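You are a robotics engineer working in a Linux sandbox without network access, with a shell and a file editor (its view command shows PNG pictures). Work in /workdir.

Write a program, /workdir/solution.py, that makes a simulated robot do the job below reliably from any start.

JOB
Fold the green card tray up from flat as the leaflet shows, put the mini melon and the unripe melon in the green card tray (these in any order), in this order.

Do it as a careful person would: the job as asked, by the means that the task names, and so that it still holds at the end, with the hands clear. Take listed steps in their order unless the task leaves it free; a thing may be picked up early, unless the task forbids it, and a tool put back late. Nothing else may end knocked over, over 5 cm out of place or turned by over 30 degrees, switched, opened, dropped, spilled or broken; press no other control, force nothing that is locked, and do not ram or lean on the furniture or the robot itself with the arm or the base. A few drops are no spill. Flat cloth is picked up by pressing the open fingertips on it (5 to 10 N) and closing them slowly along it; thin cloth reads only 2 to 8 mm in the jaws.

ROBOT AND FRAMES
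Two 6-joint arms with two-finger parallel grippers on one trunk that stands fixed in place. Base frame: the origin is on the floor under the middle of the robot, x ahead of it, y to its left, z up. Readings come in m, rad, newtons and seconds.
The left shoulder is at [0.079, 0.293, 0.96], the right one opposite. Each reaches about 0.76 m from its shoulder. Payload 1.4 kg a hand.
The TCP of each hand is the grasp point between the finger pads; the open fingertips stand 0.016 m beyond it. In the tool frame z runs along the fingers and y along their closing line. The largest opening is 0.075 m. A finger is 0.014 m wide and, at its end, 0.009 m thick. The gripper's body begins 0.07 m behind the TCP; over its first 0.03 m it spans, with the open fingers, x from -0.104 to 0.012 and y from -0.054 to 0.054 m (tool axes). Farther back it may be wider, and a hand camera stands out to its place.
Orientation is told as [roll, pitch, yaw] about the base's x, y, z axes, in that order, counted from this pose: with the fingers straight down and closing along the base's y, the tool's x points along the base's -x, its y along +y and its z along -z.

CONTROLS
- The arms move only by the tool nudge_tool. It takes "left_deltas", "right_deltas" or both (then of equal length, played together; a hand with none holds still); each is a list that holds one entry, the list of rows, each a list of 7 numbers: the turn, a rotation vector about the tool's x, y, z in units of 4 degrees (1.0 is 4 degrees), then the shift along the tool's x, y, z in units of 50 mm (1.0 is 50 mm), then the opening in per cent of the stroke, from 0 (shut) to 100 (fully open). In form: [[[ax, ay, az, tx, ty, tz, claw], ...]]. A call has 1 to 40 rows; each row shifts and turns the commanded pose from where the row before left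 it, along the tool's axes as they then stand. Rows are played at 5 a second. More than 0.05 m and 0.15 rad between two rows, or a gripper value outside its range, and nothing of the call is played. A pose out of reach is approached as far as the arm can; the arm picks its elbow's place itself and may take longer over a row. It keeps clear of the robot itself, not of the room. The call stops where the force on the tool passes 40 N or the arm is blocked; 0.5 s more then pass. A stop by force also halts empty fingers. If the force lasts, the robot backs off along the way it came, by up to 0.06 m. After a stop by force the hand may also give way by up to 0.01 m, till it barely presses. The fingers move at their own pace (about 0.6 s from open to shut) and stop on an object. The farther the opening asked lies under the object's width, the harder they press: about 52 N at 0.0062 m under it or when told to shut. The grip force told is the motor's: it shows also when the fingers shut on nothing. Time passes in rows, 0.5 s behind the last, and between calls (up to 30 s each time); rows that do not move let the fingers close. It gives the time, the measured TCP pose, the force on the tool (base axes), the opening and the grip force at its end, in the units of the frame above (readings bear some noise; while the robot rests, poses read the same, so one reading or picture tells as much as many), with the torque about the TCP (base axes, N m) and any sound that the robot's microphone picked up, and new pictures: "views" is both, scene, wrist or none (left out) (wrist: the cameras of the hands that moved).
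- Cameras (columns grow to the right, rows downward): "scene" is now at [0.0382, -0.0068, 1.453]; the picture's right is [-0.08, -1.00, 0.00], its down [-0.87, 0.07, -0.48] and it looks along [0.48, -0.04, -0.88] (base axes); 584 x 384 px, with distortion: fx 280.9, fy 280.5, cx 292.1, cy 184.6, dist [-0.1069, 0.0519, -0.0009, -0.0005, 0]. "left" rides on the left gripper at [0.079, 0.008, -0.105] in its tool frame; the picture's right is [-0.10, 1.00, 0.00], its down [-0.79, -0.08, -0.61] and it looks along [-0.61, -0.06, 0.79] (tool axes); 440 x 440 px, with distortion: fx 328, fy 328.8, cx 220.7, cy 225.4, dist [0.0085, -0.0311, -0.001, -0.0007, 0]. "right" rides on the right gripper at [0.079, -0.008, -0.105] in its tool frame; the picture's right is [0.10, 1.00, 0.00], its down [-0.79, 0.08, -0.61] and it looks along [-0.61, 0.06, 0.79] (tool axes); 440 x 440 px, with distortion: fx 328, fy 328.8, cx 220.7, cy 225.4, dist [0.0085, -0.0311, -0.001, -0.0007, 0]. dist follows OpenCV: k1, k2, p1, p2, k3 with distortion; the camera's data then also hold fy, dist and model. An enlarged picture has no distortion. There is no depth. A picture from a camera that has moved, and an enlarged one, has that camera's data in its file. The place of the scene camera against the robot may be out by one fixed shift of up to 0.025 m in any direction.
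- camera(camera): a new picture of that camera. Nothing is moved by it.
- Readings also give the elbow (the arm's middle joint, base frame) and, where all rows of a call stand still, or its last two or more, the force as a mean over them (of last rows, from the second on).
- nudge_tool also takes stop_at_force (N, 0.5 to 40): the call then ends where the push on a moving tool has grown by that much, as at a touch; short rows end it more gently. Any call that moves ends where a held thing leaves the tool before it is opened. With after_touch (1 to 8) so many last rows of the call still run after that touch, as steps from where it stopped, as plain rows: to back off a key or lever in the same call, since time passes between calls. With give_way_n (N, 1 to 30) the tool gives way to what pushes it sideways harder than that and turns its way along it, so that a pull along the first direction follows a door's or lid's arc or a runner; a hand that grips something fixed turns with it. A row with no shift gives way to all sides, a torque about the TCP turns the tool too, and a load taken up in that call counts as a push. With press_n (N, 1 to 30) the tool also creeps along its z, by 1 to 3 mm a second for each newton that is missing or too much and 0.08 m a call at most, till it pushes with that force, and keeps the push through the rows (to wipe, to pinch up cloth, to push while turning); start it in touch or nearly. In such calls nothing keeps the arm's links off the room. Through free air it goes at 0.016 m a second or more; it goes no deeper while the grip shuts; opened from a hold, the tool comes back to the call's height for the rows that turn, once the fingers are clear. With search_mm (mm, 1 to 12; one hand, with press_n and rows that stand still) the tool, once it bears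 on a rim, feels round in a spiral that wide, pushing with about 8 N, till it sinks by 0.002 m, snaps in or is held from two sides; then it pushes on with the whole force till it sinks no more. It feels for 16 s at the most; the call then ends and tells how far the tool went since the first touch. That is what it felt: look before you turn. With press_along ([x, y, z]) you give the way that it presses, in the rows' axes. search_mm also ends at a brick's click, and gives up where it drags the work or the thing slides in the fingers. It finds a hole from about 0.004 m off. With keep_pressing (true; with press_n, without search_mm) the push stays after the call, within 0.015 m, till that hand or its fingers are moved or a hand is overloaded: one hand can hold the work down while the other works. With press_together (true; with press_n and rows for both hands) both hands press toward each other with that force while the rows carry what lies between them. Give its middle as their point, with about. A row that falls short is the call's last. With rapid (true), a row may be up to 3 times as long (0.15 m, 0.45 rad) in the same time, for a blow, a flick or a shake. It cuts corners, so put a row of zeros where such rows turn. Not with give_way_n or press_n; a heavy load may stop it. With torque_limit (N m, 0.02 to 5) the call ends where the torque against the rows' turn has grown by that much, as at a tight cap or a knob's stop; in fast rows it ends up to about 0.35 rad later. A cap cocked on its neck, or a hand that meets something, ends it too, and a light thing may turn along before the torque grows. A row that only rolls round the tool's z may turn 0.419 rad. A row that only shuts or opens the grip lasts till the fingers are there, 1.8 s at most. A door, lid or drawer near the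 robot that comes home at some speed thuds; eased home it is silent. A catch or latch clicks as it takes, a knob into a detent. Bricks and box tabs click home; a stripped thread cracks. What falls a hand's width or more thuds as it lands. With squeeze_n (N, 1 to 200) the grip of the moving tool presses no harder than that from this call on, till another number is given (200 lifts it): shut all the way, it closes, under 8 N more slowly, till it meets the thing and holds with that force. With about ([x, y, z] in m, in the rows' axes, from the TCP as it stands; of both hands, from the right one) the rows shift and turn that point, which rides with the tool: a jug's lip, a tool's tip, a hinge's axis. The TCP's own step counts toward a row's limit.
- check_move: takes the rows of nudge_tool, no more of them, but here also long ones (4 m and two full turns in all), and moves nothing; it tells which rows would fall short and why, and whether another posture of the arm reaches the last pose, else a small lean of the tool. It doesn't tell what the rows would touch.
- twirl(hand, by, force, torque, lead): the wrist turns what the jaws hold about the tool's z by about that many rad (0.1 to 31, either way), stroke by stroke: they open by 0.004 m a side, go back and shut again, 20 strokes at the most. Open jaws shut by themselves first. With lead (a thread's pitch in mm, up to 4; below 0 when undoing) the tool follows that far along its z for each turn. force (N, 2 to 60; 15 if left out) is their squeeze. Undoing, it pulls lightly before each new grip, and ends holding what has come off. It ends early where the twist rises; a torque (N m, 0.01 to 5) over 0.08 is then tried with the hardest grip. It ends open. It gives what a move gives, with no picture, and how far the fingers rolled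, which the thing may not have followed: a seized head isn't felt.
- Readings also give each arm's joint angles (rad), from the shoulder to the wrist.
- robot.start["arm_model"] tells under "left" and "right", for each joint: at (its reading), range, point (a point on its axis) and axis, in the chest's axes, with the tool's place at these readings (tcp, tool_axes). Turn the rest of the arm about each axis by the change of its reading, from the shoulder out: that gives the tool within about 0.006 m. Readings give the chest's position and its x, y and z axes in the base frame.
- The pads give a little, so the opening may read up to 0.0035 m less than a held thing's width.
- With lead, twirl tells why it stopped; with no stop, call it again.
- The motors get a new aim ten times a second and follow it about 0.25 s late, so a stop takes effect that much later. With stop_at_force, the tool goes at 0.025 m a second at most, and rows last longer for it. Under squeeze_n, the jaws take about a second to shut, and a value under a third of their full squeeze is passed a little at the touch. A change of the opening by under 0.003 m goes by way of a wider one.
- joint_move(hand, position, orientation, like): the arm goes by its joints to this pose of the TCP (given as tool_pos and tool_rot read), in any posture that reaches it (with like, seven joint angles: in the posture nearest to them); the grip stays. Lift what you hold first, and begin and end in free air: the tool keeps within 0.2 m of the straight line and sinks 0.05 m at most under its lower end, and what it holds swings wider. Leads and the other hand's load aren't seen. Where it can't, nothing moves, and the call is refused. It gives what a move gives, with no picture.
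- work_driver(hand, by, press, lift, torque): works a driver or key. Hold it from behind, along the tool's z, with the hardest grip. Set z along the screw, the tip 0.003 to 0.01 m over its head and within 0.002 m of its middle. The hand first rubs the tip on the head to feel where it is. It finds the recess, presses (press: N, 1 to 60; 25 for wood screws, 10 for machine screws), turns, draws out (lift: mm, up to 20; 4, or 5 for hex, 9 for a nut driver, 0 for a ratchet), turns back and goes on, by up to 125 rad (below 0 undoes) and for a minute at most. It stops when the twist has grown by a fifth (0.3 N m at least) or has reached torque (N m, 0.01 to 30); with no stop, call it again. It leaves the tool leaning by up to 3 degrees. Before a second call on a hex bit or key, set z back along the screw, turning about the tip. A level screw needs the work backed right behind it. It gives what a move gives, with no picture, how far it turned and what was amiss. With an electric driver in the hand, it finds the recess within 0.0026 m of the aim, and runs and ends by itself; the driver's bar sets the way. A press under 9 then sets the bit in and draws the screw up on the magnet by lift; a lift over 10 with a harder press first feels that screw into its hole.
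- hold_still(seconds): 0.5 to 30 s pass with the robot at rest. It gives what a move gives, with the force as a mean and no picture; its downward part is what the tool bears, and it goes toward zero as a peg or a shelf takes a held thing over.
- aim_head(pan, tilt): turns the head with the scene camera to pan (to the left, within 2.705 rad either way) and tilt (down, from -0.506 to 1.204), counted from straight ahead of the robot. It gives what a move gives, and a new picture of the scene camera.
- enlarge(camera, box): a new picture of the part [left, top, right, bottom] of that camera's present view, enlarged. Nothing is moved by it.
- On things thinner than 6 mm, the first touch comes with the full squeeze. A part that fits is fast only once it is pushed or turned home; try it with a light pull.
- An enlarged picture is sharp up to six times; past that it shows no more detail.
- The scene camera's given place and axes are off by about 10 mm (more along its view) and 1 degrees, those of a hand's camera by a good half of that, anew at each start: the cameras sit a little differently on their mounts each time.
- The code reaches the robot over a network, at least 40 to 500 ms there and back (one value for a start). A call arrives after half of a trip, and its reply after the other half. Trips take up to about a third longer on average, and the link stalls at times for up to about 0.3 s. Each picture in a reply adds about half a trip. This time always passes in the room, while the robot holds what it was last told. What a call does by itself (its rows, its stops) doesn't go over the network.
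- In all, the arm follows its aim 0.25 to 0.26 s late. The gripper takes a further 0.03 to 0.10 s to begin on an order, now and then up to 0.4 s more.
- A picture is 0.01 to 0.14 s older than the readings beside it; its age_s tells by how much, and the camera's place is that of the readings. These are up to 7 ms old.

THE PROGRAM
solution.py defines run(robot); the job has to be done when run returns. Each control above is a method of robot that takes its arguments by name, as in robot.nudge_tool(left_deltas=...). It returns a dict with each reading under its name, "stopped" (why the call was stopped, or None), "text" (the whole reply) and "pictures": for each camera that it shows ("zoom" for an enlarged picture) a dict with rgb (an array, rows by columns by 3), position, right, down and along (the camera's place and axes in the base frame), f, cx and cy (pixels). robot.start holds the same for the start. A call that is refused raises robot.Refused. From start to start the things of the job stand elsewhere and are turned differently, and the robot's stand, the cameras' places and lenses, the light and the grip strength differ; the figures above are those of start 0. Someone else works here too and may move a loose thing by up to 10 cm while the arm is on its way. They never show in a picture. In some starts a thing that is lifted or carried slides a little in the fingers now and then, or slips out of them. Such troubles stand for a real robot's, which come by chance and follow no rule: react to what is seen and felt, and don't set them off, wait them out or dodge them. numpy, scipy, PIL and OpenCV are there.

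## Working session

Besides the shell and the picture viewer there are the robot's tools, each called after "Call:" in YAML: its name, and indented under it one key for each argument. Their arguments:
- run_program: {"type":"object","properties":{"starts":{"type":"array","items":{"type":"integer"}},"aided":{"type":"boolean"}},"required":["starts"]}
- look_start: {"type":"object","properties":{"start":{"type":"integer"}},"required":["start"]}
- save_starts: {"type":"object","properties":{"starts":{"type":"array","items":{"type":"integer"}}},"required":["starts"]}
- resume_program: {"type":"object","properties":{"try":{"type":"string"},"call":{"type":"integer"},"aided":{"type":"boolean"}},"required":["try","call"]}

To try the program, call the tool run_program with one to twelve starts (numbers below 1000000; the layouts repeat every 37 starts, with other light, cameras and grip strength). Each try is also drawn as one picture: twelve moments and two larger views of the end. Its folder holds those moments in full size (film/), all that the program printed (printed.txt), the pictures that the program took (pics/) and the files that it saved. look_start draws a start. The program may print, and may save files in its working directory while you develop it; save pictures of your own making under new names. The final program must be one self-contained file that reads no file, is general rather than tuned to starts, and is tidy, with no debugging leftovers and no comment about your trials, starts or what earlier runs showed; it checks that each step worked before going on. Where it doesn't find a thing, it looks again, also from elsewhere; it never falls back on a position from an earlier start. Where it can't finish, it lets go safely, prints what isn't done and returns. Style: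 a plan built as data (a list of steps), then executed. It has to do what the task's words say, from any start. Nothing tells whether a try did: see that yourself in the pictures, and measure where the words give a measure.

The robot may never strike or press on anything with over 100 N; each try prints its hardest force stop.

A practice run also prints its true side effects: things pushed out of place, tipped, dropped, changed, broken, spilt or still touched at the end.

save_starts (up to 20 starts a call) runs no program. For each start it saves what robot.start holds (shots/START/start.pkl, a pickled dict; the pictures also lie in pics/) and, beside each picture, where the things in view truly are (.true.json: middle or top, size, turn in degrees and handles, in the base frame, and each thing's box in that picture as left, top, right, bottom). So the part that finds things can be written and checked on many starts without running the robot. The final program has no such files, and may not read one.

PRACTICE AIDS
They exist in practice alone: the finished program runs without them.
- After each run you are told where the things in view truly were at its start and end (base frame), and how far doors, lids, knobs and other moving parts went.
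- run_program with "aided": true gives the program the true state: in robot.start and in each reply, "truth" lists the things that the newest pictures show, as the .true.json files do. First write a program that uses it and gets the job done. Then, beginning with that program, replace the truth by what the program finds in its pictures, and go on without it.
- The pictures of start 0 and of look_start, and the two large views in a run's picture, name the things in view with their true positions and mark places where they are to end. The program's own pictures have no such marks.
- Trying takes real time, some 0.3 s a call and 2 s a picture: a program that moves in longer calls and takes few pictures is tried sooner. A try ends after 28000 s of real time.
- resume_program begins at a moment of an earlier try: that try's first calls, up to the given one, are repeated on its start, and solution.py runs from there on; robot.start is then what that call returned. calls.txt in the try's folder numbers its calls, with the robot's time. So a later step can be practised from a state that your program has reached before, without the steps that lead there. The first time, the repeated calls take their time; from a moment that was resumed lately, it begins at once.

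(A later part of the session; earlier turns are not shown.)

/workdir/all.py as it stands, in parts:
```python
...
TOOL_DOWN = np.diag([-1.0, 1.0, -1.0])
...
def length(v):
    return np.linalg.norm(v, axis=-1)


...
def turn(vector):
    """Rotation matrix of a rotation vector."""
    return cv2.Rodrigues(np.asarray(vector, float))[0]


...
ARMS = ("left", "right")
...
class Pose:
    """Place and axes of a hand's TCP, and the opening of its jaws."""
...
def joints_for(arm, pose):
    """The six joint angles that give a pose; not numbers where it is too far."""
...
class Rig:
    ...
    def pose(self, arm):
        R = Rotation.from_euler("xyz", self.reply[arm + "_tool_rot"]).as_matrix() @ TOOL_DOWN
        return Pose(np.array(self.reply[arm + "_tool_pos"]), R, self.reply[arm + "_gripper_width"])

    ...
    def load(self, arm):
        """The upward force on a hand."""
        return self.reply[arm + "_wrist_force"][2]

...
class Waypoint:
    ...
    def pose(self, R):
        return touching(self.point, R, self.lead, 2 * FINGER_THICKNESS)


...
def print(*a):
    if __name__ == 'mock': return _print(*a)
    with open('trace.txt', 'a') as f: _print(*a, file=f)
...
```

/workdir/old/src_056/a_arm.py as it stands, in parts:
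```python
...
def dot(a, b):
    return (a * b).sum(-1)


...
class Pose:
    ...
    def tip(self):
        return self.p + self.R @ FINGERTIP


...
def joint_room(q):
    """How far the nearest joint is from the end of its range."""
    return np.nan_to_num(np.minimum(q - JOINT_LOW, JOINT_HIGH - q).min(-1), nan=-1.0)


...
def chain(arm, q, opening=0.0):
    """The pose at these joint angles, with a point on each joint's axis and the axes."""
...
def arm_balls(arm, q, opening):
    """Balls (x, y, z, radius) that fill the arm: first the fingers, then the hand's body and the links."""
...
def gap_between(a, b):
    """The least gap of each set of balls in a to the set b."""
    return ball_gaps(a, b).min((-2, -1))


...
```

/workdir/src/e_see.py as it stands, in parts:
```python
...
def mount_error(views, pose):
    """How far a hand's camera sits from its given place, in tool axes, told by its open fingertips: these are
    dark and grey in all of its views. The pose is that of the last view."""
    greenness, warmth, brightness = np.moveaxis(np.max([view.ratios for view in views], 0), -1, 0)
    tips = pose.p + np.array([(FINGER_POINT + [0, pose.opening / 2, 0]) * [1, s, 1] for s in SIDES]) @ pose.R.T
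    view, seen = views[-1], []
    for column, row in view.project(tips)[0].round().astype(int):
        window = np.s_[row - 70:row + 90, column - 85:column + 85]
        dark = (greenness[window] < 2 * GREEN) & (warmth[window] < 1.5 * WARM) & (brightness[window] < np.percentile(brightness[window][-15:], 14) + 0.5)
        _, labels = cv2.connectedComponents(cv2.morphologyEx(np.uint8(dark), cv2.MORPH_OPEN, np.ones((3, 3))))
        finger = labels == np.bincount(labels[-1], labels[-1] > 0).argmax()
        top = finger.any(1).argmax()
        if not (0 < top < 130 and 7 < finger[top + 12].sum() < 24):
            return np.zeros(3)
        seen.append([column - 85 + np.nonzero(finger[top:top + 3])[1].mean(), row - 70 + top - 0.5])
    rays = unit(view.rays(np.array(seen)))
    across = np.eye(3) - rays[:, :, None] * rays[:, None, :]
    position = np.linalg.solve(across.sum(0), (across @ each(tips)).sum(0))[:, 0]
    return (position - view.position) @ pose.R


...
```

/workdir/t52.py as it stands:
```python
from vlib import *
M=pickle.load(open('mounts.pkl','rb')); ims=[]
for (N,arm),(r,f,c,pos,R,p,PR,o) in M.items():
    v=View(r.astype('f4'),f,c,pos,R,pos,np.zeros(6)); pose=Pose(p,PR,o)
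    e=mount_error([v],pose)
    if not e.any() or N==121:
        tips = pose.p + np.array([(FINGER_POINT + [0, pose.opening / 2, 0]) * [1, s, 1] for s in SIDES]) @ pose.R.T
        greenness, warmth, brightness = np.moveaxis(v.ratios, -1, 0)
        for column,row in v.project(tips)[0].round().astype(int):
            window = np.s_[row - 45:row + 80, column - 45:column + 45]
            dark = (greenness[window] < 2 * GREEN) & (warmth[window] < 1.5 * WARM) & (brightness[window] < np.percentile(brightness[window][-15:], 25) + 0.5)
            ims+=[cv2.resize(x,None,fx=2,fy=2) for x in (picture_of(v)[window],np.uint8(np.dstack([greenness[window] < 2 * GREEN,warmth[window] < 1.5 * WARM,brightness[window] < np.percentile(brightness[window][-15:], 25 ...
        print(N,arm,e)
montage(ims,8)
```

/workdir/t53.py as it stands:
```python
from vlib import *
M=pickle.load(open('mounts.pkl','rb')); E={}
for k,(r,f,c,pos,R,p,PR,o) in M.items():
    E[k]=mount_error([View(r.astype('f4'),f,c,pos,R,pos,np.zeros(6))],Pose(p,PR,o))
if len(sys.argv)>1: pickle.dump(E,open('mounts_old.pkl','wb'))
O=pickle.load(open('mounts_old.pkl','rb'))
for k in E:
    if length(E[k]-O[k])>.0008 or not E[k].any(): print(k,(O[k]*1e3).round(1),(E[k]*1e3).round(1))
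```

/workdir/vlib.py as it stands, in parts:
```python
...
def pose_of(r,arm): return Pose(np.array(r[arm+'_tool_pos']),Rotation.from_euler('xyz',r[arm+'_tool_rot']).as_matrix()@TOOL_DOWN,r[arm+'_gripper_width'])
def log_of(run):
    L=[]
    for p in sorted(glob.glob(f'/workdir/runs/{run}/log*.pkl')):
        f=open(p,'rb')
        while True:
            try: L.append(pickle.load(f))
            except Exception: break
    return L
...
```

```bash
cd /workdir; sed -i 's/window = np.s_\[row - 45:row + 80, column - 45:column + 45\]/window = np.s_[row - 70:row + 90, column - 85:column + 85]/; s/\[-15:\], 25)/[-15:], 14)/g' t52.py; python3 t52.py; python3 - <<'E'
import sys; sys.argv=['x']
from vlib import *
L=log_of('056_start146')
for it in L:
    if it[0]=='call' and it[1] in (245,246,247,249,252,253,267,268,269):
        r=it[4]; q=np.delete(r['right_joint angles'],2); print(it[1],it[2],np.round(r['right_joint angles'],2),np.round(r['right_tool_pos'],3),np.round(r['right_wrist_force']),np.round(r['right_ft_torque'],2),r['stopped'], 'gap',gap_between(arm_balls('right',q,.075),arm_balls('left',np.delete(r['left_joint angles'],2),0)).round(3), joint_room(q).round(2))
E
sed -n 1,140p src/a_arm.py
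```

```text
121 left [0. 0. 0.]
121 right [-0.007  0.002  0.003]
245 nudge_tool [0.1  0.96 0.   0.77 1.32 1.26 1.81] [ 0.566 -0.159  0.915] [-11.   1.  -4.] [ 0.04 -0.91  0.06] None gap 0.127 0.2
246 joint_move [0.1  0.96 0.   0.78 1.31 1.26 1.81] [ 0.568 -0.159  0.913] [ 2. -0.  0.] [ 0.04 -0.02  0.03] None gap 0.128 0.2
247 nudge_tool [0.1  0.96 0.   0.78 1.33 1.26 1.82] [ 0.565 -0.158  0.915] [-12.  -1.  -4.] [ 0.02 -0.83  0.01] None gap 0.125 0.19
249 nudge_tool [0.1  0.96 0.   0.77 1.32 1.26 1.82] [ 0.566 -0.158  0.916] [-9. -1. -4.] [ 0.04 -0.78  0.  ] None gap 0.126 0.19
252 joint_move [0.1  0.96 0.   0.76 1.31 1.26 1.82] [ 0.57  -0.158  0.917] [-7. -0. -2.] [-0.01 -0.08  0.  ] None gap 0.145 0.19
253 nudge_tool [ 0.05 -0.05  0.    1.45  1.41  1.56  0.  ] [ 0.335 -0.286  1.082] [3. 1. 3.] [ 0.01  0.09 -0.01] None gap 0.142 0.13
267 nudge_tool [0.09 1.   0.   0.7  1.3  1.26 1.53] [ 0.571 -0.16   0.914] [-10.  -0.  -4.] [ 0.   -0.92  0.06] None gap 0.152 0.24
268 joint_move [0.09 1.   0.   0.7  1.29 1.26 1.53] [ 0.574 -0.161  0.915] [2. 0. 1.] [-0.05 -0.05 -0.04] None gap 0.154 0.24
269 nudge_tool [0.09 1.01 0.   0.69 1.3  1.26 1.54] [ 0.575 -0.159  0.912] [-11.   0.  -4.] [ 0.04 -0.98  0.  ] None gap 0.154 0.24
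"""Folds a roll-end card tray up from its flat blank and puts two melons into it."""
from collections import Counter, defaultdict
from contextlib import suppress
from dataclasses import dataclass, field, replace
from functools import partial
from itertools import islice, product
from typing import Callable

import cv2
import numpy as np
from scipy.optimize import least_squares
from scipy.spatial.transform import Rotation

# ------------------------------------------------------------------ geometry
# Vectors lie along an array's last axis, so most functions here take one item or many.

UP = np.array([0.0, 0.0, 1.0])
TOOL_DOWN = np.diag([-1.0, 1.0, -1.0])
TABLE = 0.740


class StepFailed(Exception):
    """A step could not be carried out."""


def each(values):
    """Numbers, made ready to scale as many vectors."""
    return np.asarray(values)[..., None]


def dot(a, b):
    return (a * b).sum(-1)


def length(v):
    return np.linalg.norm(v, axis=-1)


def unit(v):
    return v / each(length(v))


def turn(vector):
    """Rotation matrix of a rotation vector."""
    return cv2.Rodrigues(np.asarray(vector, float))[0]


def turn_vector(matrix):
    return Rotation.from_matrix(matrix).as_rotvec()


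def squared_turn(a, b):
    """About the square of the angle between two sets of axes."""
    return 3 - (a * b).sum((-2, -1))


def heading(angle):
    return np.stack([np.cos(angle), np.sin(angle), np.zeros_like(angle)], -1)


def axes(z, x):
    """Tool axes with the fingers along z and the camera's side as near to x as can be."""
    z = unit(z)
    x = unit(x - z * each(dot(x, z)))
    return np.stack([x, np.cross(z, x), z], -1)


# ------------------------------------------------------------------ the arms

ARMS = ("left", "right")
OTHER = {"left": "right", "right": "left"}
MIRROR = {"left": -1, "right": 1}
ARM_BASE = {"left": np.array([0.06, 0.3, 0.96]), "right": np.array([0.06, -0.3, 0.96])}
SHOULDER, UPPER_ARM, FOREARM, WRIST, ELBOW_BEND = 0.02, 0.264, 0.2523, 0.0741, 0.24
WRIST_TO_TCP = np.array([0.0441, 0.0, 0.1662])
JOINT_LOW = np.array([-2.583, -1.536, ELBOW_BEND + 0.1, -1.536, 0.035, -2.01])
JOINT_HIGH = np.array([3.019, 2.059, 3.054, 1.536, 3.107, 2.01])
JOINT_STIFFNESS = np.array([200.0, 200.0, 200.0, 20.0, 20.0, 20.0])
FINGERTIP = np.array([0.0, 0.0, 0.016])
FINGER_WIDTH, FINGER_THICKNESS, FULL_OPENING = 0.014, 0.009, 0.075


@dataclass
class Pose:
    """Place and axes of a hand's TCP, and the opening of its jaws."""
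    p: np.ndarray
    R: np.ndarray
    opening: float = 0.0

    def shifted(self, by):
        return Pose(self.p + by, self.R, self.opening)

    def opened(self, opening):
        return Pose(self.p, self.R, opening)

    @property
    def tip(self):
        return self.p + self.R @ FINGERTIP


def joints_for(arm, pose):
    """The six joint angles that give a pose; not numbers where it is too far."""
    wrist = pose.p - pose.R @ WRIST_TO_TCP - ARM_BASE[arm]
    swing = np.arctan2(wrist[..., 1], wrist[..., 0])
    out, z = heading(swing), pose.R[..., 2]
    yaw = np.arcsin(np.clip(dot(z, heading(swing + np.pi / 2)), -1, 1))
    pitch = np.arctan2(dot(z, out), z[..., 2]) % (2 * np.pi)
    ahead = dot(wrist, out) - SHOULDER - WRIST * np.sin(pitch)
    above = wrist[..., 2] - WRIST * np.cos(pitch)
    cosine = (ahead ** 2 + above ** 2 - UPPER_ARM ** 2 - FOREARM ** 2) / (2 * UPPER_ARM * FOREARM)
    elbow = np.arccos(np.where(np.abs(cosine) <= 1, cosine, np.nan))
    shoulder = np.arctan2(ahead, above) - np.arctan2(FOREARM * np.sin(elbow), UPPER_ARM + FOREARM * cosine)
    unrolled = out * each(np.cos(pitch)) - UP * each(np.sin(pitch))
    roll = np.arctan2(-dot(unrolled, pose.R[..., 1]), dot(unrolled, pose.R[..., 0]))
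    m = MIRROR[arm]
    return np.stack([m * swing, shoulder, elbow + ELBOW_BEND, pitch - shoulder - elbow - ELBOW_BEND,
                     np.pi / 2 - m * yaw, m * roll], -1)


def joint_room(q):
    """How far the nearest joint is from the end of its range."""
    return np.nan_to_num(np.minimum(q - JOINT_LOW, JOINT_HIGH - q).min(-1), nan=-1.0)


def spare_reach(q):
    """About how much farther the arm could stretch."""
    return 0.0645 * ((q[..., 2] - ELBOW_BEND) ** 2 - (JOINT_LOW[2] - ELBOW_BEND) ** 2)


def chain(arm, q, opening=0.0):
    """The pose at these joint angles, with a point on each joint's axis and the axes."""
    m, q = MIRROR[arm], np.moveaxis(q, -1, 0)
    out, side = heading(m * q[0]), heading(m * q[0] + np.pi / 2)

    def link(angle):
        return out * each(np.sin(angle)) + UP * each(np.cos(angle))

    pitch, yaw, roll = q[1] + q[2] + q[3], each(m * (np.pi / 2 - q[4])), each(m * q[5])
    shoulder = ARM_BASE[arm] + SHOULDER * out
    elbow = shoulder + UPPER_ARM * link(q[1])
```

View /workdir/runs/056_start146/film.png

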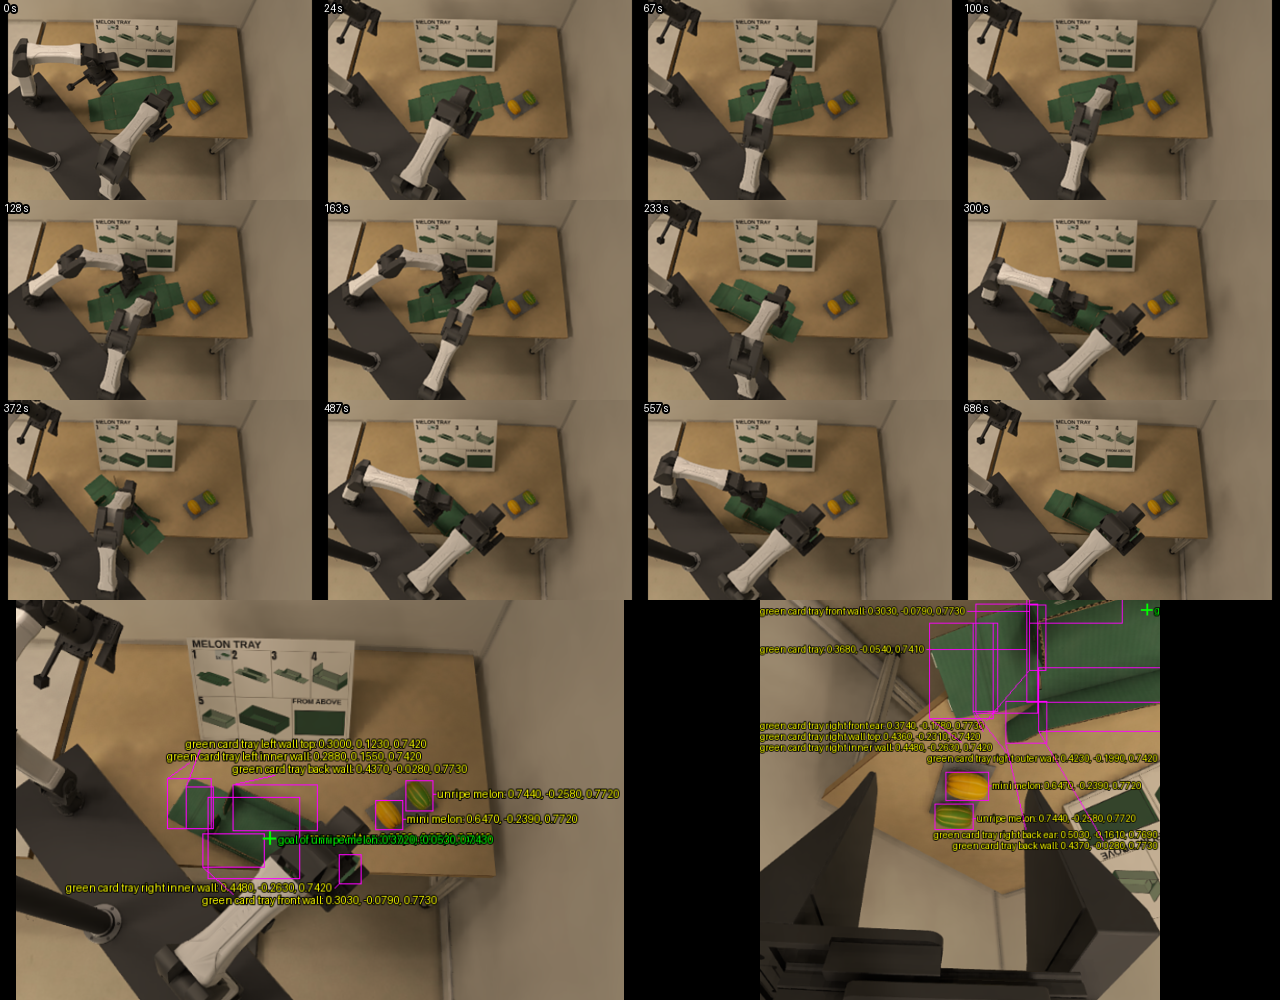

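View /workdir/v/a.png

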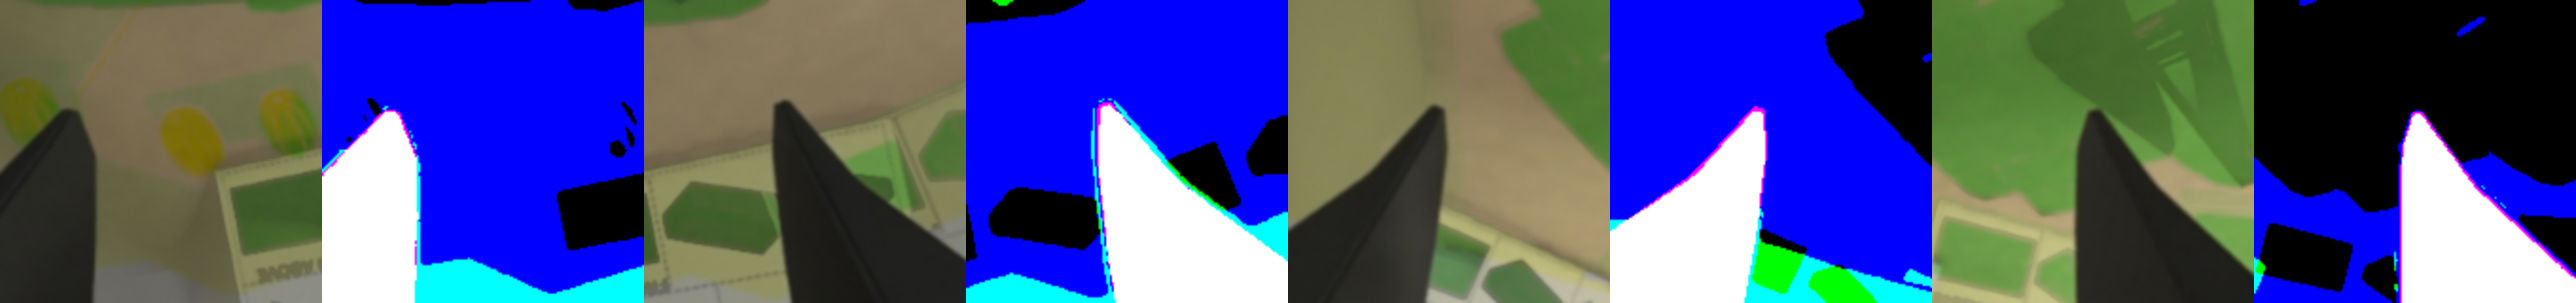

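```bash
cd /workdir; sed -i 's/7 < finger\[top + 12\].sum() < 24/7 < finger[top + 12].sum() < 34/' src/e_see.py; python3 t53.py; (python3 t17.py 056_start121 | cut -c1-200 | head -8); cat > t54.py <<'E'
import sys; sys.argv=['x']
from vlib import *
rows=[]
for p in sorted(glob.glob('runs/05[2-6]_start*')):
    run=p[5:]
    for it in log_of(run):
        if it[0]=='call' and it[2]=='nudge_tool':
            r=it[4]; arm='left' if 'left_deltas' in it[3] else 'right'
            q=np.delete(r[arm+'_joint angles'],2); pose,pts,dirs=chain(arm,q)
            F,T=np.array(r[arm+'_wrist_force']),np.array(r[arm+'_ft_torque'])
            tau=dot(dirs,T+np.cross(pose.p-pts,F))
            rows.append([int(run[:3]),int(run.split('start')[1]),it[1],arm=='left',pose.tip[2],*q,*tau,r[arm+'_gripper_width']])
rows=np.array(rows); np.save('taus.npy',rows)
free=rows[rows[:,4]>.86]; print(len(free), free[:,11:17].std(0))
np.set_printoptions(precision=2,suppress=True,linewidth=200)
bad=free[(np.abs(free[:,14:17])>.8).any(1)]; print(len(bad)); print(bad[:60])
E
python3 t54.py; sed -n 140,233p src/a_arm.py
```

```text
(121, 'left') [0. 0. 0.] [-17.7   8.9  18.7]
056_start121 survey (0.459,0.218,-100) W0,-3 [+1 E-1,-2 O0 I-2] 0.90
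   64 (('wall', 1),) s0.86 4mm W++29 |  W0,0 
   72 () s0.85 3mm W++30 |  W0,0 
   79 () s0.83 2mm W++30 |  W0,0 
   94 (('wall', 1),) s0.84 2mm W++31 |  W0,0 
   103 () s0.87 3mm W-+4 W++30 |  W0,0 
   110 () s0.78 2mm W-+4 W++30 |  W0,0 
   125 (('wall', 1),) s0.83 3mm W++31 |  W0,0 
4008 [0.274 0.479 0.906 0.728 0.112 0.111]
1029
[[ 52.     0.    36.   ...   0.14  -0.36   0.06]
 [ 52.     0.    47.   ...   0.01  -0.19   0.07]
 [ 52.     0.   144.   ...  -0.15   0.09   0.08]
 ...
 [ 53.    17.    35.   ...   0.2   -0.16   0.08]
 [ 53.    17.    37.   ...  -0.13   0.04   0.08]
 [ 53.    17.    52.   ...   0.2   -0.23   0.05]]
    elbow = shoulder + UPPER_ARM * link(q[1])
    wrist = elbow + FOREARM * link(q[1] + q[2] - ELBOW_BEND)
    centre = wrist + WRIST * link(pitch)
    unrolled, z = link(pitch + np.pi / 2), link(pitch) * np.cos(yaw) + side * np.sin(yaw)
    R = axes(z, unrolled * np.cos(roll) + np.cross(z, unrolled) * np.sin(roll))
    return (Pose(centre + R @ WRIST_TO_TCP, R, opening),
            np.stack([shoulder - SHOULDER * out, shoulder, elbow, wrist, centre, centre]),
            np.stack([m * np.cross(out, side), side, side, side, m * unrolled, m * z]))


def pushing_joints(arm, pose, force):
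    """The aim under which the soft joints hold this pose and push with the fingertips."""
    q = joints_for(arm, pose)
    _, points, directions = chain(arm, q)
    return q + np.moveaxis(dot(directions, np.cross(pose.tip - points, force)), 0, -1) / JOINT_STIFFNESS


def pushing(arm, pose, force):
    q = pushing_joints(arm, pose, force)
    return pose if np.isnan(q).any() else chain(arm, q, pose.opening)[0]


def raised(arm, q, height):
    """Joint angles on the way up till the fingertips are this high: straight up, but by the shoulder alone where that would
    stretch the arm too far, for then it follows poorly."""
    way, pose = [q], chain(arm, q)[0]
    while pose.tip[2] < height and len(way) < 12:
        q = joints_for(arm, pose.shifted(UP * 0.025))
        way.append(q if joint_room(q) > 0.05 and q[2] > min(way[0][2], 0.6) else way[-1] - [0, 0.05, 0, 0, 0, 0])
        pose = chain(arm, way[-1])[0]
    return way


def joint_way(corners):
    """Joint angles in small steps along straight lines between the corners."""
    way = [corners[0]]
    for a, b in zip(corners, corners[1:]):
        count = int(np.ceil(np.abs((b - a) / [0.08, 0.08, 0.1, 0.12, 0.12, 0.13]).max()))
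        way += [a + (b - a) * (k + 1) / count for k in range(count)]
    return np.array(way)


def ball_row(start, end, radius, count):
    centres = np.linspace(start, end, count, axis=-2)
    return np.concatenate([centres, np.full_like(centres[..., :1], radius)], -1)


FINGER_BALLS = np.vstack([ball_row((0, 0.0045, 0.010), (0, 0.0045, -0.012), 0.007, 3),
                          ball_row((-0.008, 0.0085, -0.025), (-0.008, 0.0135, -0.06), 0.014, 3),
                          ball_row((-0.02, 0.0075, -0.018), (-0.09, 0.0135, -0.06), 0.012, 5)])
HAND_BALLS = np.vstack([FINGER_BALLS, FINGER_BALLS * [1, -1, 1, 1],
                        *(ball_row((-0.089, y, -0.085), (-0.003, y, -0.085), 0.017, 5) for y in (-0.039, 0, 0.039)),
                        ball_row((0.02, 0, -0.1), (0.06, 0, -0.105), 0.008, 4), [[0.083, 0, -0.11, 0.02]],
                        ball_row((-0.044, 0, -0.11), (-0.044, 0, -0.166), 0.036, 3)])
FINGERS_END, HAND_END = 2 * len(FINGER_BALLS), len(HAND_BALLS)
BALL_SIDES = np.sign(HAND_BALLS[:, 1]) * (np.arange(HAND_END) < FINGERS_END)


def arm_balls(arm, q, opening):
    """Balls (x, y, z, radius) that fill the arm: first the fingers, then the hand's body and the links."""
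    pose, (_, shoulder, elbow, wrist, centre, _), directions = chain(arm, q)
    local = HAND_BALLS[:, :3] + each(each(opening) * BALL_SIDES) * [0, 0.5, 0]
    hand = pose.p[..., None, :] + local @ np.swapaxes(pose.R, -1, -2)
    along = unit(wrist - elbow)
    knee = elbow + 0.06 * (along * np.sin(ELBOW_BEND) + np.cross(along, directions[1]) * np.cos(ELBOW_BEND))
    return np.concatenate([np.concatenate([hand, np.ones_like(hand[..., :1]) * HAND_BALLS[:, 3:]], -1),
                           ball_row(centre, centre - 0.076 * MIRROR[arm] * directions[4], 0.04, 3),
                           ball_row(centre, wrist, 0.04, 3), ball_row(wrist, knee, 0.04, 8),
                           ball_row(knee, elbow, 0.051, 2), ball_row(elbow, shoulder, 0.04, 7)], -2)


def ball_gaps(a, b):
    """The gap of each ball in a to each in b."""
    square = each(dot(a[..., :3], a[..., :3])) + dot(b[:, :3], b[:, :3]) - 2 * a[..., :3] @ b[:, :3].T
    return np.sqrt(np.maximum(square, 0)) - a[..., 3:] - b[:, 3]


def gap_between(a, b):
    """The least gap of each set of balls in a to the set b."""
    return ball_gaps(a, b).min((-2, -1))


def overhang(R, lead):
    """The angle by which the leading side of the shut fingers hangs over; a card's edge sticks under it."""
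    edges = R @ np.array([(x, y, -1) for x in (0, -1) for y in (-0.27, 0.27)]).T
    return np.arctan2(lead @ edges, UP @ edges).max(-1)


def touching(point, R, lead, thickness):
    """The pose in which a fingertip this thick reaches down to a point's height and, along lead, just up to it."""
    below, ahead = (each(np.abs(way @ R[..., :2]) @ [FINGER_WIDTH / 2, thickness / 2]) for way in (UP, lead))
    return Pose(point - R @ FINGERTIP + UP * below - lead * ahead, R, np.zeros(R.shape[:-2]))
```

```bash
cd /workdir; cat t34.py; python3 - <<'E'
import numpy as np
np.set_printoptions(precision=2,suppress=True,linewidth=200,threshold=100000)
rows=np.load('taus.npy'); free=rows[rows[:,4]>.86]
# columns: run,start,call,left,tipz,q1..q6 (5:11), tau (11:17)
print(np.percentile(np.abs(free[:,11:17]),[50,90,99,100],axis=0))
bad=free[(np.abs(free[:,14])>1.5)|(np.abs(free[:,15:17])>.6).any(1)]; print(len(bad))
seen=set()
for b in bad:
    k=(b[0],b[1],int(b[2]//60))
    if k not in seen and len(seen)<45: seen.add(k); print(b[:4].astype(int),b[4:11],b[11:17])
E
```

```text
"""t34.py RUN call : overlays of estimate and truth for the look that contains the call"""
exec(open('t17.py').read().split("if __name__")[0])
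run,n=sys.argv[1],int(sys.argv[2])
def f(it,s):
    if it[1]<=n<=it[2]:
        T=Tray.of(it[-1]); print(fmt(s.tray),'|',fmt(T),s.share); T2=replace(s.tray,angles=T.angles)
        montage([overlay(v,t,500/max(v.ratios.shape[:2])) if 0 else cv2.resize(overlay(v,t),None,fx=560/max(v.ratios.shape[:2]),fy=560/max(v.ratios.shape[:2])) for t in (s.tray,T2) for v in s.views],len(s.views)); os._exit(0)
import builtins,functools; print=functools.partial(builtins.print,flush=True)
replay(run,f)
[[0.15 0.35 0.7  0.46 0.07 0.05]
 [0.42 0.79 1.44 1.21 0.18 0.18]
 [0.91 1.33 2.12 1.95 0.3  0.37]
 [2.1  2.05 2.56 2.42 0.52 0.83]]
228
[ 52  11 126   0] [0.89 0.89 0.89 0.83 1.41 1.53 1.78] [-0.26 -0.51 -1.78 -1.9  -0.05  0.31]
[52 18 78  0] [ 0.9   0.9   0.96  0.76  1.18  0.86 -1.19] [-1.17  0.05 -1.29 -1.67  0.37 -0.31]
[52 34 71  0] [0.9  0.98 1.06 0.57 0.85 1.66 0.12] [-0.14  0.23  1.26  1.64  0.05 -0.05]
[ 52   5 105   0] [0.89 0.94 0.84 0.96 1.35 1.46 1.53] [-0.94 -0.13 -1.74 -1.94  0.17  0.37]
[53  0 79  0] [0.89 0.95 0.67 1.22 1.25 1.53 1.73] [-0.51 -0.54 -2.03 -1.77  0.07  0.29]
[53 11 35  0] [ 0.91  0.97  0.98  0.71  1.43  1.91 -1.64] [ 0.64  0.42 -1.09 -1.71 -0.16 -0.38]
[53 11 80  0] [0.89 0.87 1.04 0.57 1.48 1.46 1.76] [-0.44 -0.02 -1.33 -1.99  0.1   0.27]
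[53 17 98  0] [ 0.9   0.43  0.67  1.23  1.33  0.91 -1.71] [-0.8  -0.04 -1.56 -1.54  0.11 -0.24]
[53 18 35  0] [ 0.9   0.84  0.91  0.88  1.12  0.75 -1.25] [-1.65 -0.31 -1.62 -1.69  0.52 -0.33]
[53 34 35  0] [0.9  1.11 0.9  0.96 0.59 2.01 0.47] [ 0.58  0.38 -1.43 -1.66 -0.47  0.21]
[53 34 81  0] [0.9  1.19 0.93 0.82 0.74 1.58 0.02] [-0.27  1.91  2.54  1.95  0.09 -0.08]
[54 39 33  1] [ 0.89  0.24  0.86  0.89  1.32  1.64 -0.71] [ 0.06  1.2   2.23  1.91 -0.2   0.26]
[ 54  39 146   1] [0.89 0.11 0.99 0.7  1.35 1.19 0.33] [ 0.93  1.15  1.99  1.82  0.04 -0.13]
[ 54  39 328   0] [0.9  0.34 1.11 0.49 1.47 1.26 1.57] [-1.14 -0.86 -1.46 -1.57  0.14  0.28]
[ 54  39 450   0] [0.91 0.47 0.72 1.07 1.36 1.57 0.39] [-0.07  0.59  1.71  1.54  0.09 -0.18]
[ 54  39 520   1] [ 0.9  -0.    0.77  1.04  1.29  1.41  1.25] [ 0.17  1.    2.09  1.66  0.19 -0.28]
[ 54  39 639   0] [ 0.9   0.69  1.02  0.56  1.2   1.54 -0.61] [ 0.1  -0.12 -1.17 -1.64 -0.06 -0.09]
[ 54  46 114   0] [0.9  0.82 0.9  0.8  1.23 1.58 0.58] [ 0.12  0.97  2.16  2.11  0.02 -0.22]
[ 54  46 234   1] [0.9  0.03 0.98 0.64 1.36 1.57 1.52] [ 0.49  1.47  1.98  1.61  0.01 -0.38]
[ 54  46 346   0] [0.89 0.47 1.01 0.66 1.13 1.33 0.6 ] [ 0.92  1.05  1.96  1.95 -0.24 -0.18]
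[ 54  46 470   0] [ 0.89  0.77  0.9   0.79  1.29  1.43 -0.72] [ 0.14 -1.42 -2.41 -2.17 -0.02 -0.22]
[ 54  46 518   0] [ 0.9   0.81  0.88  0.87  0.89  1.19 -0.58] [-0.56 -0.61 -2.06 -2.07  0.19 -0.26]
[54 59 32  1] [ 0.91  0.55  1.04  0.47  1.44  1.65 -0.51] [ 0.13  0.89  1.44  1.6  -0.18  0.17]
[ 54  59 109   1] [ 0.91  0.84  0.81  0.92  1.43  1.49 -0.25] [-0.01 -0.54 -1.62 -1.57 -0.05 -0.04]
[ 54  59 142   1] [0.9  0.34 1.02 0.61 1.32 1.21 0.11] [ 0.67  1.63  2.27  2.04  0.07 -0.1 ]
[ 54  59 317   1] [ 0.89  0.79  0.61  1.29  1.05  1.49 -0.41] [ 0.07  0.82  2.08  1.66 -0.03  0.15]
[ 54  64 162   1] [0.91 0.61 0.72 1.06 1.32 1.5  0.43] [ 0.19  0.73  1.79  1.52  0.06 -0.1 ]
[ 54  64 189   0] [ 0.9   0.87  1.08  0.44  1.45  1.44 -0.12] [-0.24  0.51  1.29  1.71  0.11 -0.  ]
[ 54  64 395   0] [ 0.9   1.02  1.02  0.59  1.26  1.46 -1.12] [ 0.09 -0.45 -1.5  -1.84 -0.01 -0.28]
[ 54  64 420   0] [ 0.89  0.9   1.04  0.53  1.31  1.43 -0.18] [ 0.11 -0.14 -1.2  -1.74  0.03 -0.14]
[ 54  64 508   0] [ 0.89  0.9   0.81  0.95  1.22  1.42 -0.7 ] [-0.01 -0.54 -1.99 -2.01 -0.01 -0.27]
[ 54  69 132   0] [0.9  0.37 1.05 0.59 1.28 1.22 0.67] [ 0.7   0.95  1.6   1.59  0.02 -0.26]
[ 54  69 286   0] [0.91 0.46 0.78 0.97 1.26 1.43 0.78] [-0.6  -1.12 -2.21 -1.83 -0.02  0.19]
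[54 72 63  1] [0.9  0.43 0.94 0.76 1.46 1.36 0.41] [ 0.33  0.88  1.81  1.72  0.15 -0.16]
[ 54  72 124   0] [0.9  0.64 0.79 0.95 1.41 1.6  1.15] [ 0.24  1.18  2.34  1.94  0.13 -0.39]
[ 54  72 381   0] [0.89 0.39 0.85 0.93 1.16 1.21 0.14] [ 0.54  0.72  1.74  1.56 -0.02 -0.04]
[ 54  72 643   0] [0.89 0.   1.03 0.76 0.82 1.52 1.78] [ 0.52  1.04  2.12  1.93 -0.24 -0.4 ]
[ 54  72 660   0] [ 0.88 -0.    1.03  0.77  0.81  1.53  1.78] [ 0.59  0.73  1.92  1.84 -0.28 -0.36]
[54 74 46  1] [ 0.89  0.34  0.69  1.19  1.22  1.66 -0.43] [-0.08  0.64  2.08  1.82 -0.09  0.16]
[ 54  74 168   0] [ 0.89  0.76  0.68  1.18  1.16  1.39 -0.93] [-0.01  0.87  2.18  1.78 -0.02  0.24]
[ 54  74 307   0] [0.89 0.34 1.02 0.6  1.44 1.4  0.43] [ 0.28  0.65  1.45  1.6   0.07 -0.14]
[ 54  74 395   1] [ 0.9   0.58  0.71  1.12  1.21  1.38 -0.53] [-0.03  0.94  2.1   1.71  0.04  0.21]
[ 54  74 530   0] [ 0.89  0.62  0.54  1.39  1.06  1.4  -0.86] [ 0.34 -0.3  -1.79 -1.58 -0.13 -0.16]
[ 54  74 635   0] [ 0.89  0.78  0.94  0.73  1.32  1.45 -0.68] [-0.18 -0.29 -1.83 -2.26  0.13 -0.3 ]
[54 75 32  1] [0.89 0.2  1.   0.68 1.29 1.47 1.73] [ 0.5   0.83  1.66  1.69 -0.02 -0.33]
```

```bash
cd /workdir; python3 - <<'E'
import sys; sys.argv=['x']
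from vlib import *
L={it[1]:it for it in log_of('056_start146') if it[0]=='call'}
for n in (247,269,291,313):
    if L[n][2]!='nudge_tool' or 'right_deltas' not in L[n][3]: print(n,L[n][2]); continue
    p=pose_of(L[n-2][4],'right'); row=np.array(L[n][3]['right_deltas'][0][0])
    goal=Pose(p.p+p.R@row[3:6]*.05,p.R@turn(row[:3]*np.radians(4)))
    print(n,'goal',goal.p.round(3),joints_for('right',goal).round(2),'got',pose_of(L[n][4],'right').p,np.delete(L[n][4]['right_joint angles'],2).round(2))
print(L[245][4].keys())
E
python3 t34.py 056_start121 65; grep -n "24[5-8]" runs/056_start146/calls.txt | head; ls runs/056_start146/film
```

```text
247 goal [ 0.537 -0.16   0.912] [0.1  0.96 0.77 1.46 1.26 1.82] got [ 0.565 -0.158  0.915] [0.1  0.96 0.78 1.33 1.26 1.82]
269 goal [ 0.556 -0.161  0.912] [0.09 1.   0.7  1.37 1.26 1.54] got [ 0.575 -0.159  0.912] [0.09 1.01 0.69 1.3  1.26 1.54]
291 goal [ 0.542 -0.162  0.911] [0.09 1.   0.7  1.43 1.26 1.54] got [ 0.568 -0.16   0.911] [0.09 1.   0.71 1.31 1.26 1.54]
313 goal [ 0.537 -0.163  0.913] [0.09 0.96 0.77 1.46 1.26 1.81] got [ 0.563 -0.162  0.914] [0.09 0.95 0.78 1.33 1.26 1.81]
dict_keys(['stopped', 'clock', 'left_tool_pos', 'left_tool_rot', 'left_wrist_force', 'left_ft_torque', 'left_gripper_width', 'left_finger_force', 'left_joint angles', 'left_elbow', 'right_tool_pos', 'right_tool_rot', 'right_wrist_force', 'right_ft_torque', 'right_gripper_width', 'right_finger_force', 'right_joint angles', 'right_elbow', 'chest position', 'chest axes', 'heard', "left joints allow a turn about the tool's z of", "right joints allow a turn about the tool's z of", 'taken', 'left_mean force', 'right_mean force', '2.69 times; it has an f, cx and cy of its own', '2.66 times; it has an f, cx and cy of its own', 'right_still pressing with', '2.65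 times; it has an f, cx and cy of its own', 'left_still pressing with', '2.64 times; it has an f, cx and cy of its own', '2.36 times; it has an f, cx and cy of its own', '2.40 times; it has an f, cx and cy of its own', '2.42 times; it has an f, cx and cy of its own', '2.46 times; it has an f, cx and cy of its own', '2.43 times; it has an f, cx and cy of its own', '1.96 times; it has an f, cx and cy of its own', '2.01 times; it has an f, cx and cy of its own', '2.00 times; it has an f, cx and cy of its own', '1.99 times; it has an f, cx and cy of its own', '2.41 times; it has an f, cx and cy of its own', '2.44 times; it has an f, cx and cy of its own', '2.49 times; it has an f, cx and cy of its own'])
(0.429,0.135,-99) W2,29 [-1 E2,0 O0 I0] | (0.431,0.135,-100) W0,0  0.8647637061630671
120:120 245.7 s nudge_tool
121:121 246.7 s nudge_tool
122:122 247.8 s nudge_tool
245:245 520.2 s nudge_tool
246:246 521.1 s joint_move
247:247 522.0 s nudge_tool
248:248 523.6 s hold_still
00_0s.png
01_24s.png
02_67s.png
03_100s.png
04_128s.png
05_163s.png
06_233s.png
07_300s.png
08_372s.png
09_487s.png
10_557s.png
11_686s.png
```

```bash
cd /workdir; cat > t55.py <<'E'
import sys; sys.argv=['x']
from vlib import *
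rows=[]
for p in sorted(glob.glob('runs/05[4-6]_start*')):
    run=p[5:]; told={a:None for a in ARMS}
    for it in log_of(run):
        if it[0]!='call': continue
        k,r=it[3],it[4]
        if it[2]=='joint_move': told[k['hand']]=Pose(np.array(k['position']),Rotation.from_euler('xyz',k['orientation']).as_matrix()@TOOL_DOWN)
        if it[2]=='nudge_tool':
            arm='left' if 'left_deltas' in k else 'right'
            if r['stopped']: told={a:None for a in ARMS}
            if 'press_n' in k: told[arm]=None
            if told[arm] is None: continue
            P=told[arm]; q0=joints_for(arm,P)
            for row in np.array(k[arm+'_deltas'][0]): P=Pose(P.p+P.R@row[3:6]*.05,P.R@turn(row[:3]*np.radians(4)))
            told[arm]=P
            q=np.delete(r[arm+'_joint angles'],2); pose,pts,dirs=chain(arm,q)
            F,T=np.array(r[arm+'_wrist_force']),np.array(r[arm+'_ft_torque'])
            tau=dot(dirs,T+np.cross(pose.p-pts,F))
            rows.append([int(run[:3]),int(run.split('start')[1]),it[1],arm=='left',pose.tip[2],*q,*tau,*(joints_for(arm,P)-q),length(P.p-pose_of(r,arm).p),len(k[arm+'_deltas'][0])])
rows=np.array(rows); np.save('taus.npy',rows)
E
python3 t55.py; python3 - <<'E'
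import numpy as np
np.set_printoptions(precision=2,suppress=True,linewidth=200,threshold=100000)
rows=np.load('taus.npy'); free=rows[(rows[:,4]>.86)&~np.isnan(rows).any(1)]
print(len(free),np.percentile(free[:,23]*1e3,[50,90,97,99,100]))
for lo,hi in [(0,.5),(.5,1),(1,1.5),(1.5,1.8),(1.8,3)]:
    s=free[(np.abs(free[:,14])>lo)&(np.abs(free[:,14])<=hi)]; print(lo,hi,len(s),np.percentile(np.abs(s[:,20])*1e3,[50,90,99]),np.percentile(s[:,23]*1e3,[50,90,99]))
for b in free[free[:,23]>.011][:40]: print(b[:4].astype(int),b[5:11],'tau4',b[14].round(1),'dq',b[17:23],(b[23]*1e3).round(),b[24])
E
```

```text
3434 [  1.94   3.67   5.12  14.6  141.01]
0 0.5 1798 [ 4.  11.  45.8] [ 1.92  3.59 28.24]
0.5 1 1037 [ 4.   11.9  27.09] [1.88 3.52 5.46]
1 1.5 391 [  5.04  14.67 126.5 ] [ 1.98  3.84 20.16]
1.5 1.8 132 [  6.78  26.31 139.15] [ 2.52  6.06 25.58]
1.8 3 76 [  8.36  29.5  129.1 ] [ 2.34  4.32 25.77]
[ 54  46 234   1] [0.03 0.98 0.64 1.36 1.57 1.52] tau4 1.6 dq [-0.   -0.    0.01  0.06 -0.    0.  ] 14.0 13.0
[ 54  46 239   1] [0.03 0.99 0.63 1.35 1.57 1.52] tau4 1.7 dq [-0.   -0.01  0.02  0.06 -0.    0.  ] 19.0 2.0
[ 54  72 291   0] [0.21 0.91 0.87 1.35 1.25 1.73] tau4 1.0 dq [-0.   -0.    0.01  0.05 -0.01  0.01] 11.0 1.0
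[ 54  75 210   0] [ 0.94  0.83  1.    1.16  1.35 -0.59] tau4 -0.1 dq [ 0.05  0.08  0.31 -0.4  -0.    0.03] 117.0 5.0
[ 54  75 211   0] [ 0.94  0.83  1.    1.16  1.35 -0.59] tau4 -0.2 dq [ 0.05  0.08  0.31 -0.4  -0.    0.03] 117.0 2.0
[ 54  75 234   0] [ 0.94  0.83  1.02  1.14  1.35 -0.59] tau4 0.2 dq [ 0.05  0.09  0.3  -0.39  0.    0.04] 113.0 5.0
[ 54  75 235   0] [ 0.94  0.83  1.02  1.14  1.35 -0.59] tau4 -0.0 dq [ 0.05  0.09  0.3  -0.39  0.    0.04] 113.0 2.0
[ 54  75 260   0] [ 0.94  0.82  1.01  1.16  1.35 -0.58] tau4 -0.2 dq [ 0.05  0.09  0.32 -0.41 -0.    0.03] 118.0 5.0
[ 54  75 261   0] [ 0.94  0.82  1.01  1.16  1.35 -0.58] tau4 -0.4 dq [ 0.05  0.09  0.32 -0.41 -0.    0.03] 118.0 2.0
[ 54  80 103   0] [ 1.    0.67  1.18  1.15  1.34 -0.63] tau4 -0.2 dq [ 0.06  0.16  0.29 -0.46  0.    0.04] 139.0 6.0
[ 54  80 104   0] [ 1.    0.67  1.18  1.15  1.34 -0.63] tau4 -0.1 dq [ 0.06  0.16  0.29 -0.46  0.    0.04] 139.0 2.0
[ 54  80 126   0] [ 1.    0.68  1.18  1.15  1.34 -0.63] tau4 -0.1 dq [ 0.05  0.15  0.3  -0.46  0.    0.04] 139.0 6.0
[ 54  80 127   0] [ 1.    0.68  1.18  1.15  1.34 -0.63] tau4 -0.1 dq [ 0.05  0.15  0.3  -0.46  0.    0.04] 139.0 2.0
[ 54  80 149   0] [ 1.    0.67  1.2   1.14  1.34 -0.62] tau4 -0.3 dq [ 0.05  0.16  0.29 -0.46  0.    0.03] 139.0 6.0
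[ 54  80 150   0] [ 1.    0.67  1.2   1.14  1.34 -0.62] tau4 -0.0 dq [ 0.05  0.16  0.29 -0.46  0.    0.03] 139.0 2.0
[ 54  80 172   0] [ 1.    0.67  1.19  1.14  1.34 -0.63] tau4 -0.3 dq [ 0.05  0.16  0.3  -0.46  0.    0.04] 139.0 6.0
[ 54  80 173   0] [ 1.    0.67  1.19  1.14  1.34 -0.63] tau4 -0.1 dq [ 0.05  0.16  0.3  -0.46  0.    0.04] 139.0 2.0
[ 54  80 195   0] [ 1.    0.67  1.19  1.15  1.34 -0.62] tau4 -0.2 dq [ 0.05  0.16  0.3  -0.47  0.    0.03] 141.0 6.0
[ 54  80 196   0] [ 1.    0.67  1.19  1.15  1.34 -0.62] tau4 0.1 dq [ 0.05  0.16  0.3  -0.47  0.    0.03] 141.0 2.0
[ 54  80 214   0] [ 1.07  0.98  0.71  1.28  1.36 -0.53] tau4 1.1 dq [ 0.03  0.04 -0.03 -0.   -0.01 -0.02] 19.0 14.0
[ 54  80 216   0] [ 1.07  0.98  0.71  1.28  1.36 -0.53] tau4 -0.1 dq [ 0.06  0.07 -0.06 -0.   -0.02 -0.04] 37.0 1.0
[ 54  80 217   0] [ 1.07  0.98  0.71  1.28  1.36 -0.53] tau4 0.1 dq [ 0.06  0.07 -0.06 -0.   -0.02 -0.04] 37.0 2.0
[55 56 98  0] [0.59 1.04 0.58 1.42 1.31 0.45] tau4 -1.4 dq [ 0.   -0.01  0.01  0.04 -0.    0.  ] 11.0 2.0
[ 55  80 252   0] [0.7  1.12 0.39 1.38 1.59 1.32] tau4 0.1 dq [ 0.   -0.01  0.02  0.1   0.    0.01] 28.0 15.0
[ 55  80 254   0] [0.7  1.1  0.43 1.39 1.59 1.32] tau4 -1.8 dq [-0.    0.01 -0.03  0.09  0.    0.  ] 16.0 1.0
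[ 55  80 256   0] [0.7  1.09 0.44 1.4  1.59 1.32] tau4 -1.5 dq [-0.    0.02 -0.04  0.08  0.    0.  ] 15.0 2.0
[ 56 146 245   0] [0.1  0.96 0.77 1.32 1.26 1.81] tau4 1.5 dq [ 0.    0.    0.    0.13 -0.01  0.01] 29.0 22.0
[ 56 146 247   0] [0.1  0.95 0.78 1.33 1.26 1.82] tau4 1.9 dq [-0.    0.   -0.    0.13 -0.01 -0.  ] 28.0 1.0
[ 56 146 249   0] [0.1  0.95 0.77 1.32 1.26 1.82] tau4 1.4 dq [-0.    0.    0.    0.13 -0.01 -0.  ] 29.0 2.0
[ 56 146 267   0] [0.09 1.   0.7  1.3  1.26 1.53] tau4 1.5 dq [ 0.    0.01 -0.01  0.14 -0.01  0.01] 29.0 14.0
[ 56 146 269   0] [0.09 1.01 0.69 1.29 1.26 1.54] tau4 1.5 dq [ 0.   -0.01  0.01  0.14 -0.    0.  ] 33.0 2.0
[ 56 146 271   0] [0.09 1.01 0.68 1.29 1.26 1.54] tau4 1.1 dq [ 0.   -0.01  0.01  0.15 -0.    0.  ] 35.0 2.0
[ 56 146 289   0] [0.09 1.   0.72 1.31 1.26 1.54] tau4 -2.1 dq [ 0.   -0.   -0.02  0.13 -0.01  0.01] 25.0 14.0
[ 56 146 291   0] [0.09 1.   0.71 1.31 1.26 1.54] tau4 -0.6 dq [-0.    0.   -0.01  0.13 -0.    0.01] 26.0 1.0
[ 56 146 293   0] [0.09 1.   0.71 1.31 1.26 1.54] tau4 -0.5 dq [-0.    0.   -0.01  0.13 -0.    0.01] 26.0 2.0
[ 56 146 311   0] [0.09 0.94 0.79 1.33 1.26 1.81] tau4 0.3 dq [-0.    0.01 -0.02  0.13 -0.    0.01] 24.0 22.0
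[ 56 146 313   0] [0.09 0.95 0.79 1.33 1.26 1.81] tau4 1.5 dq [-0.    0.01 -0.01  0.13 -0.    0.  ] 26.0 1.0
[ 56 146 315   0] [0.09 0.95 0.78 1.33 1.26 1.81] tau4 0.9 dq [-0.    0.01 -0.    0.13 -0.    0.  ] 28.0 2.0
```

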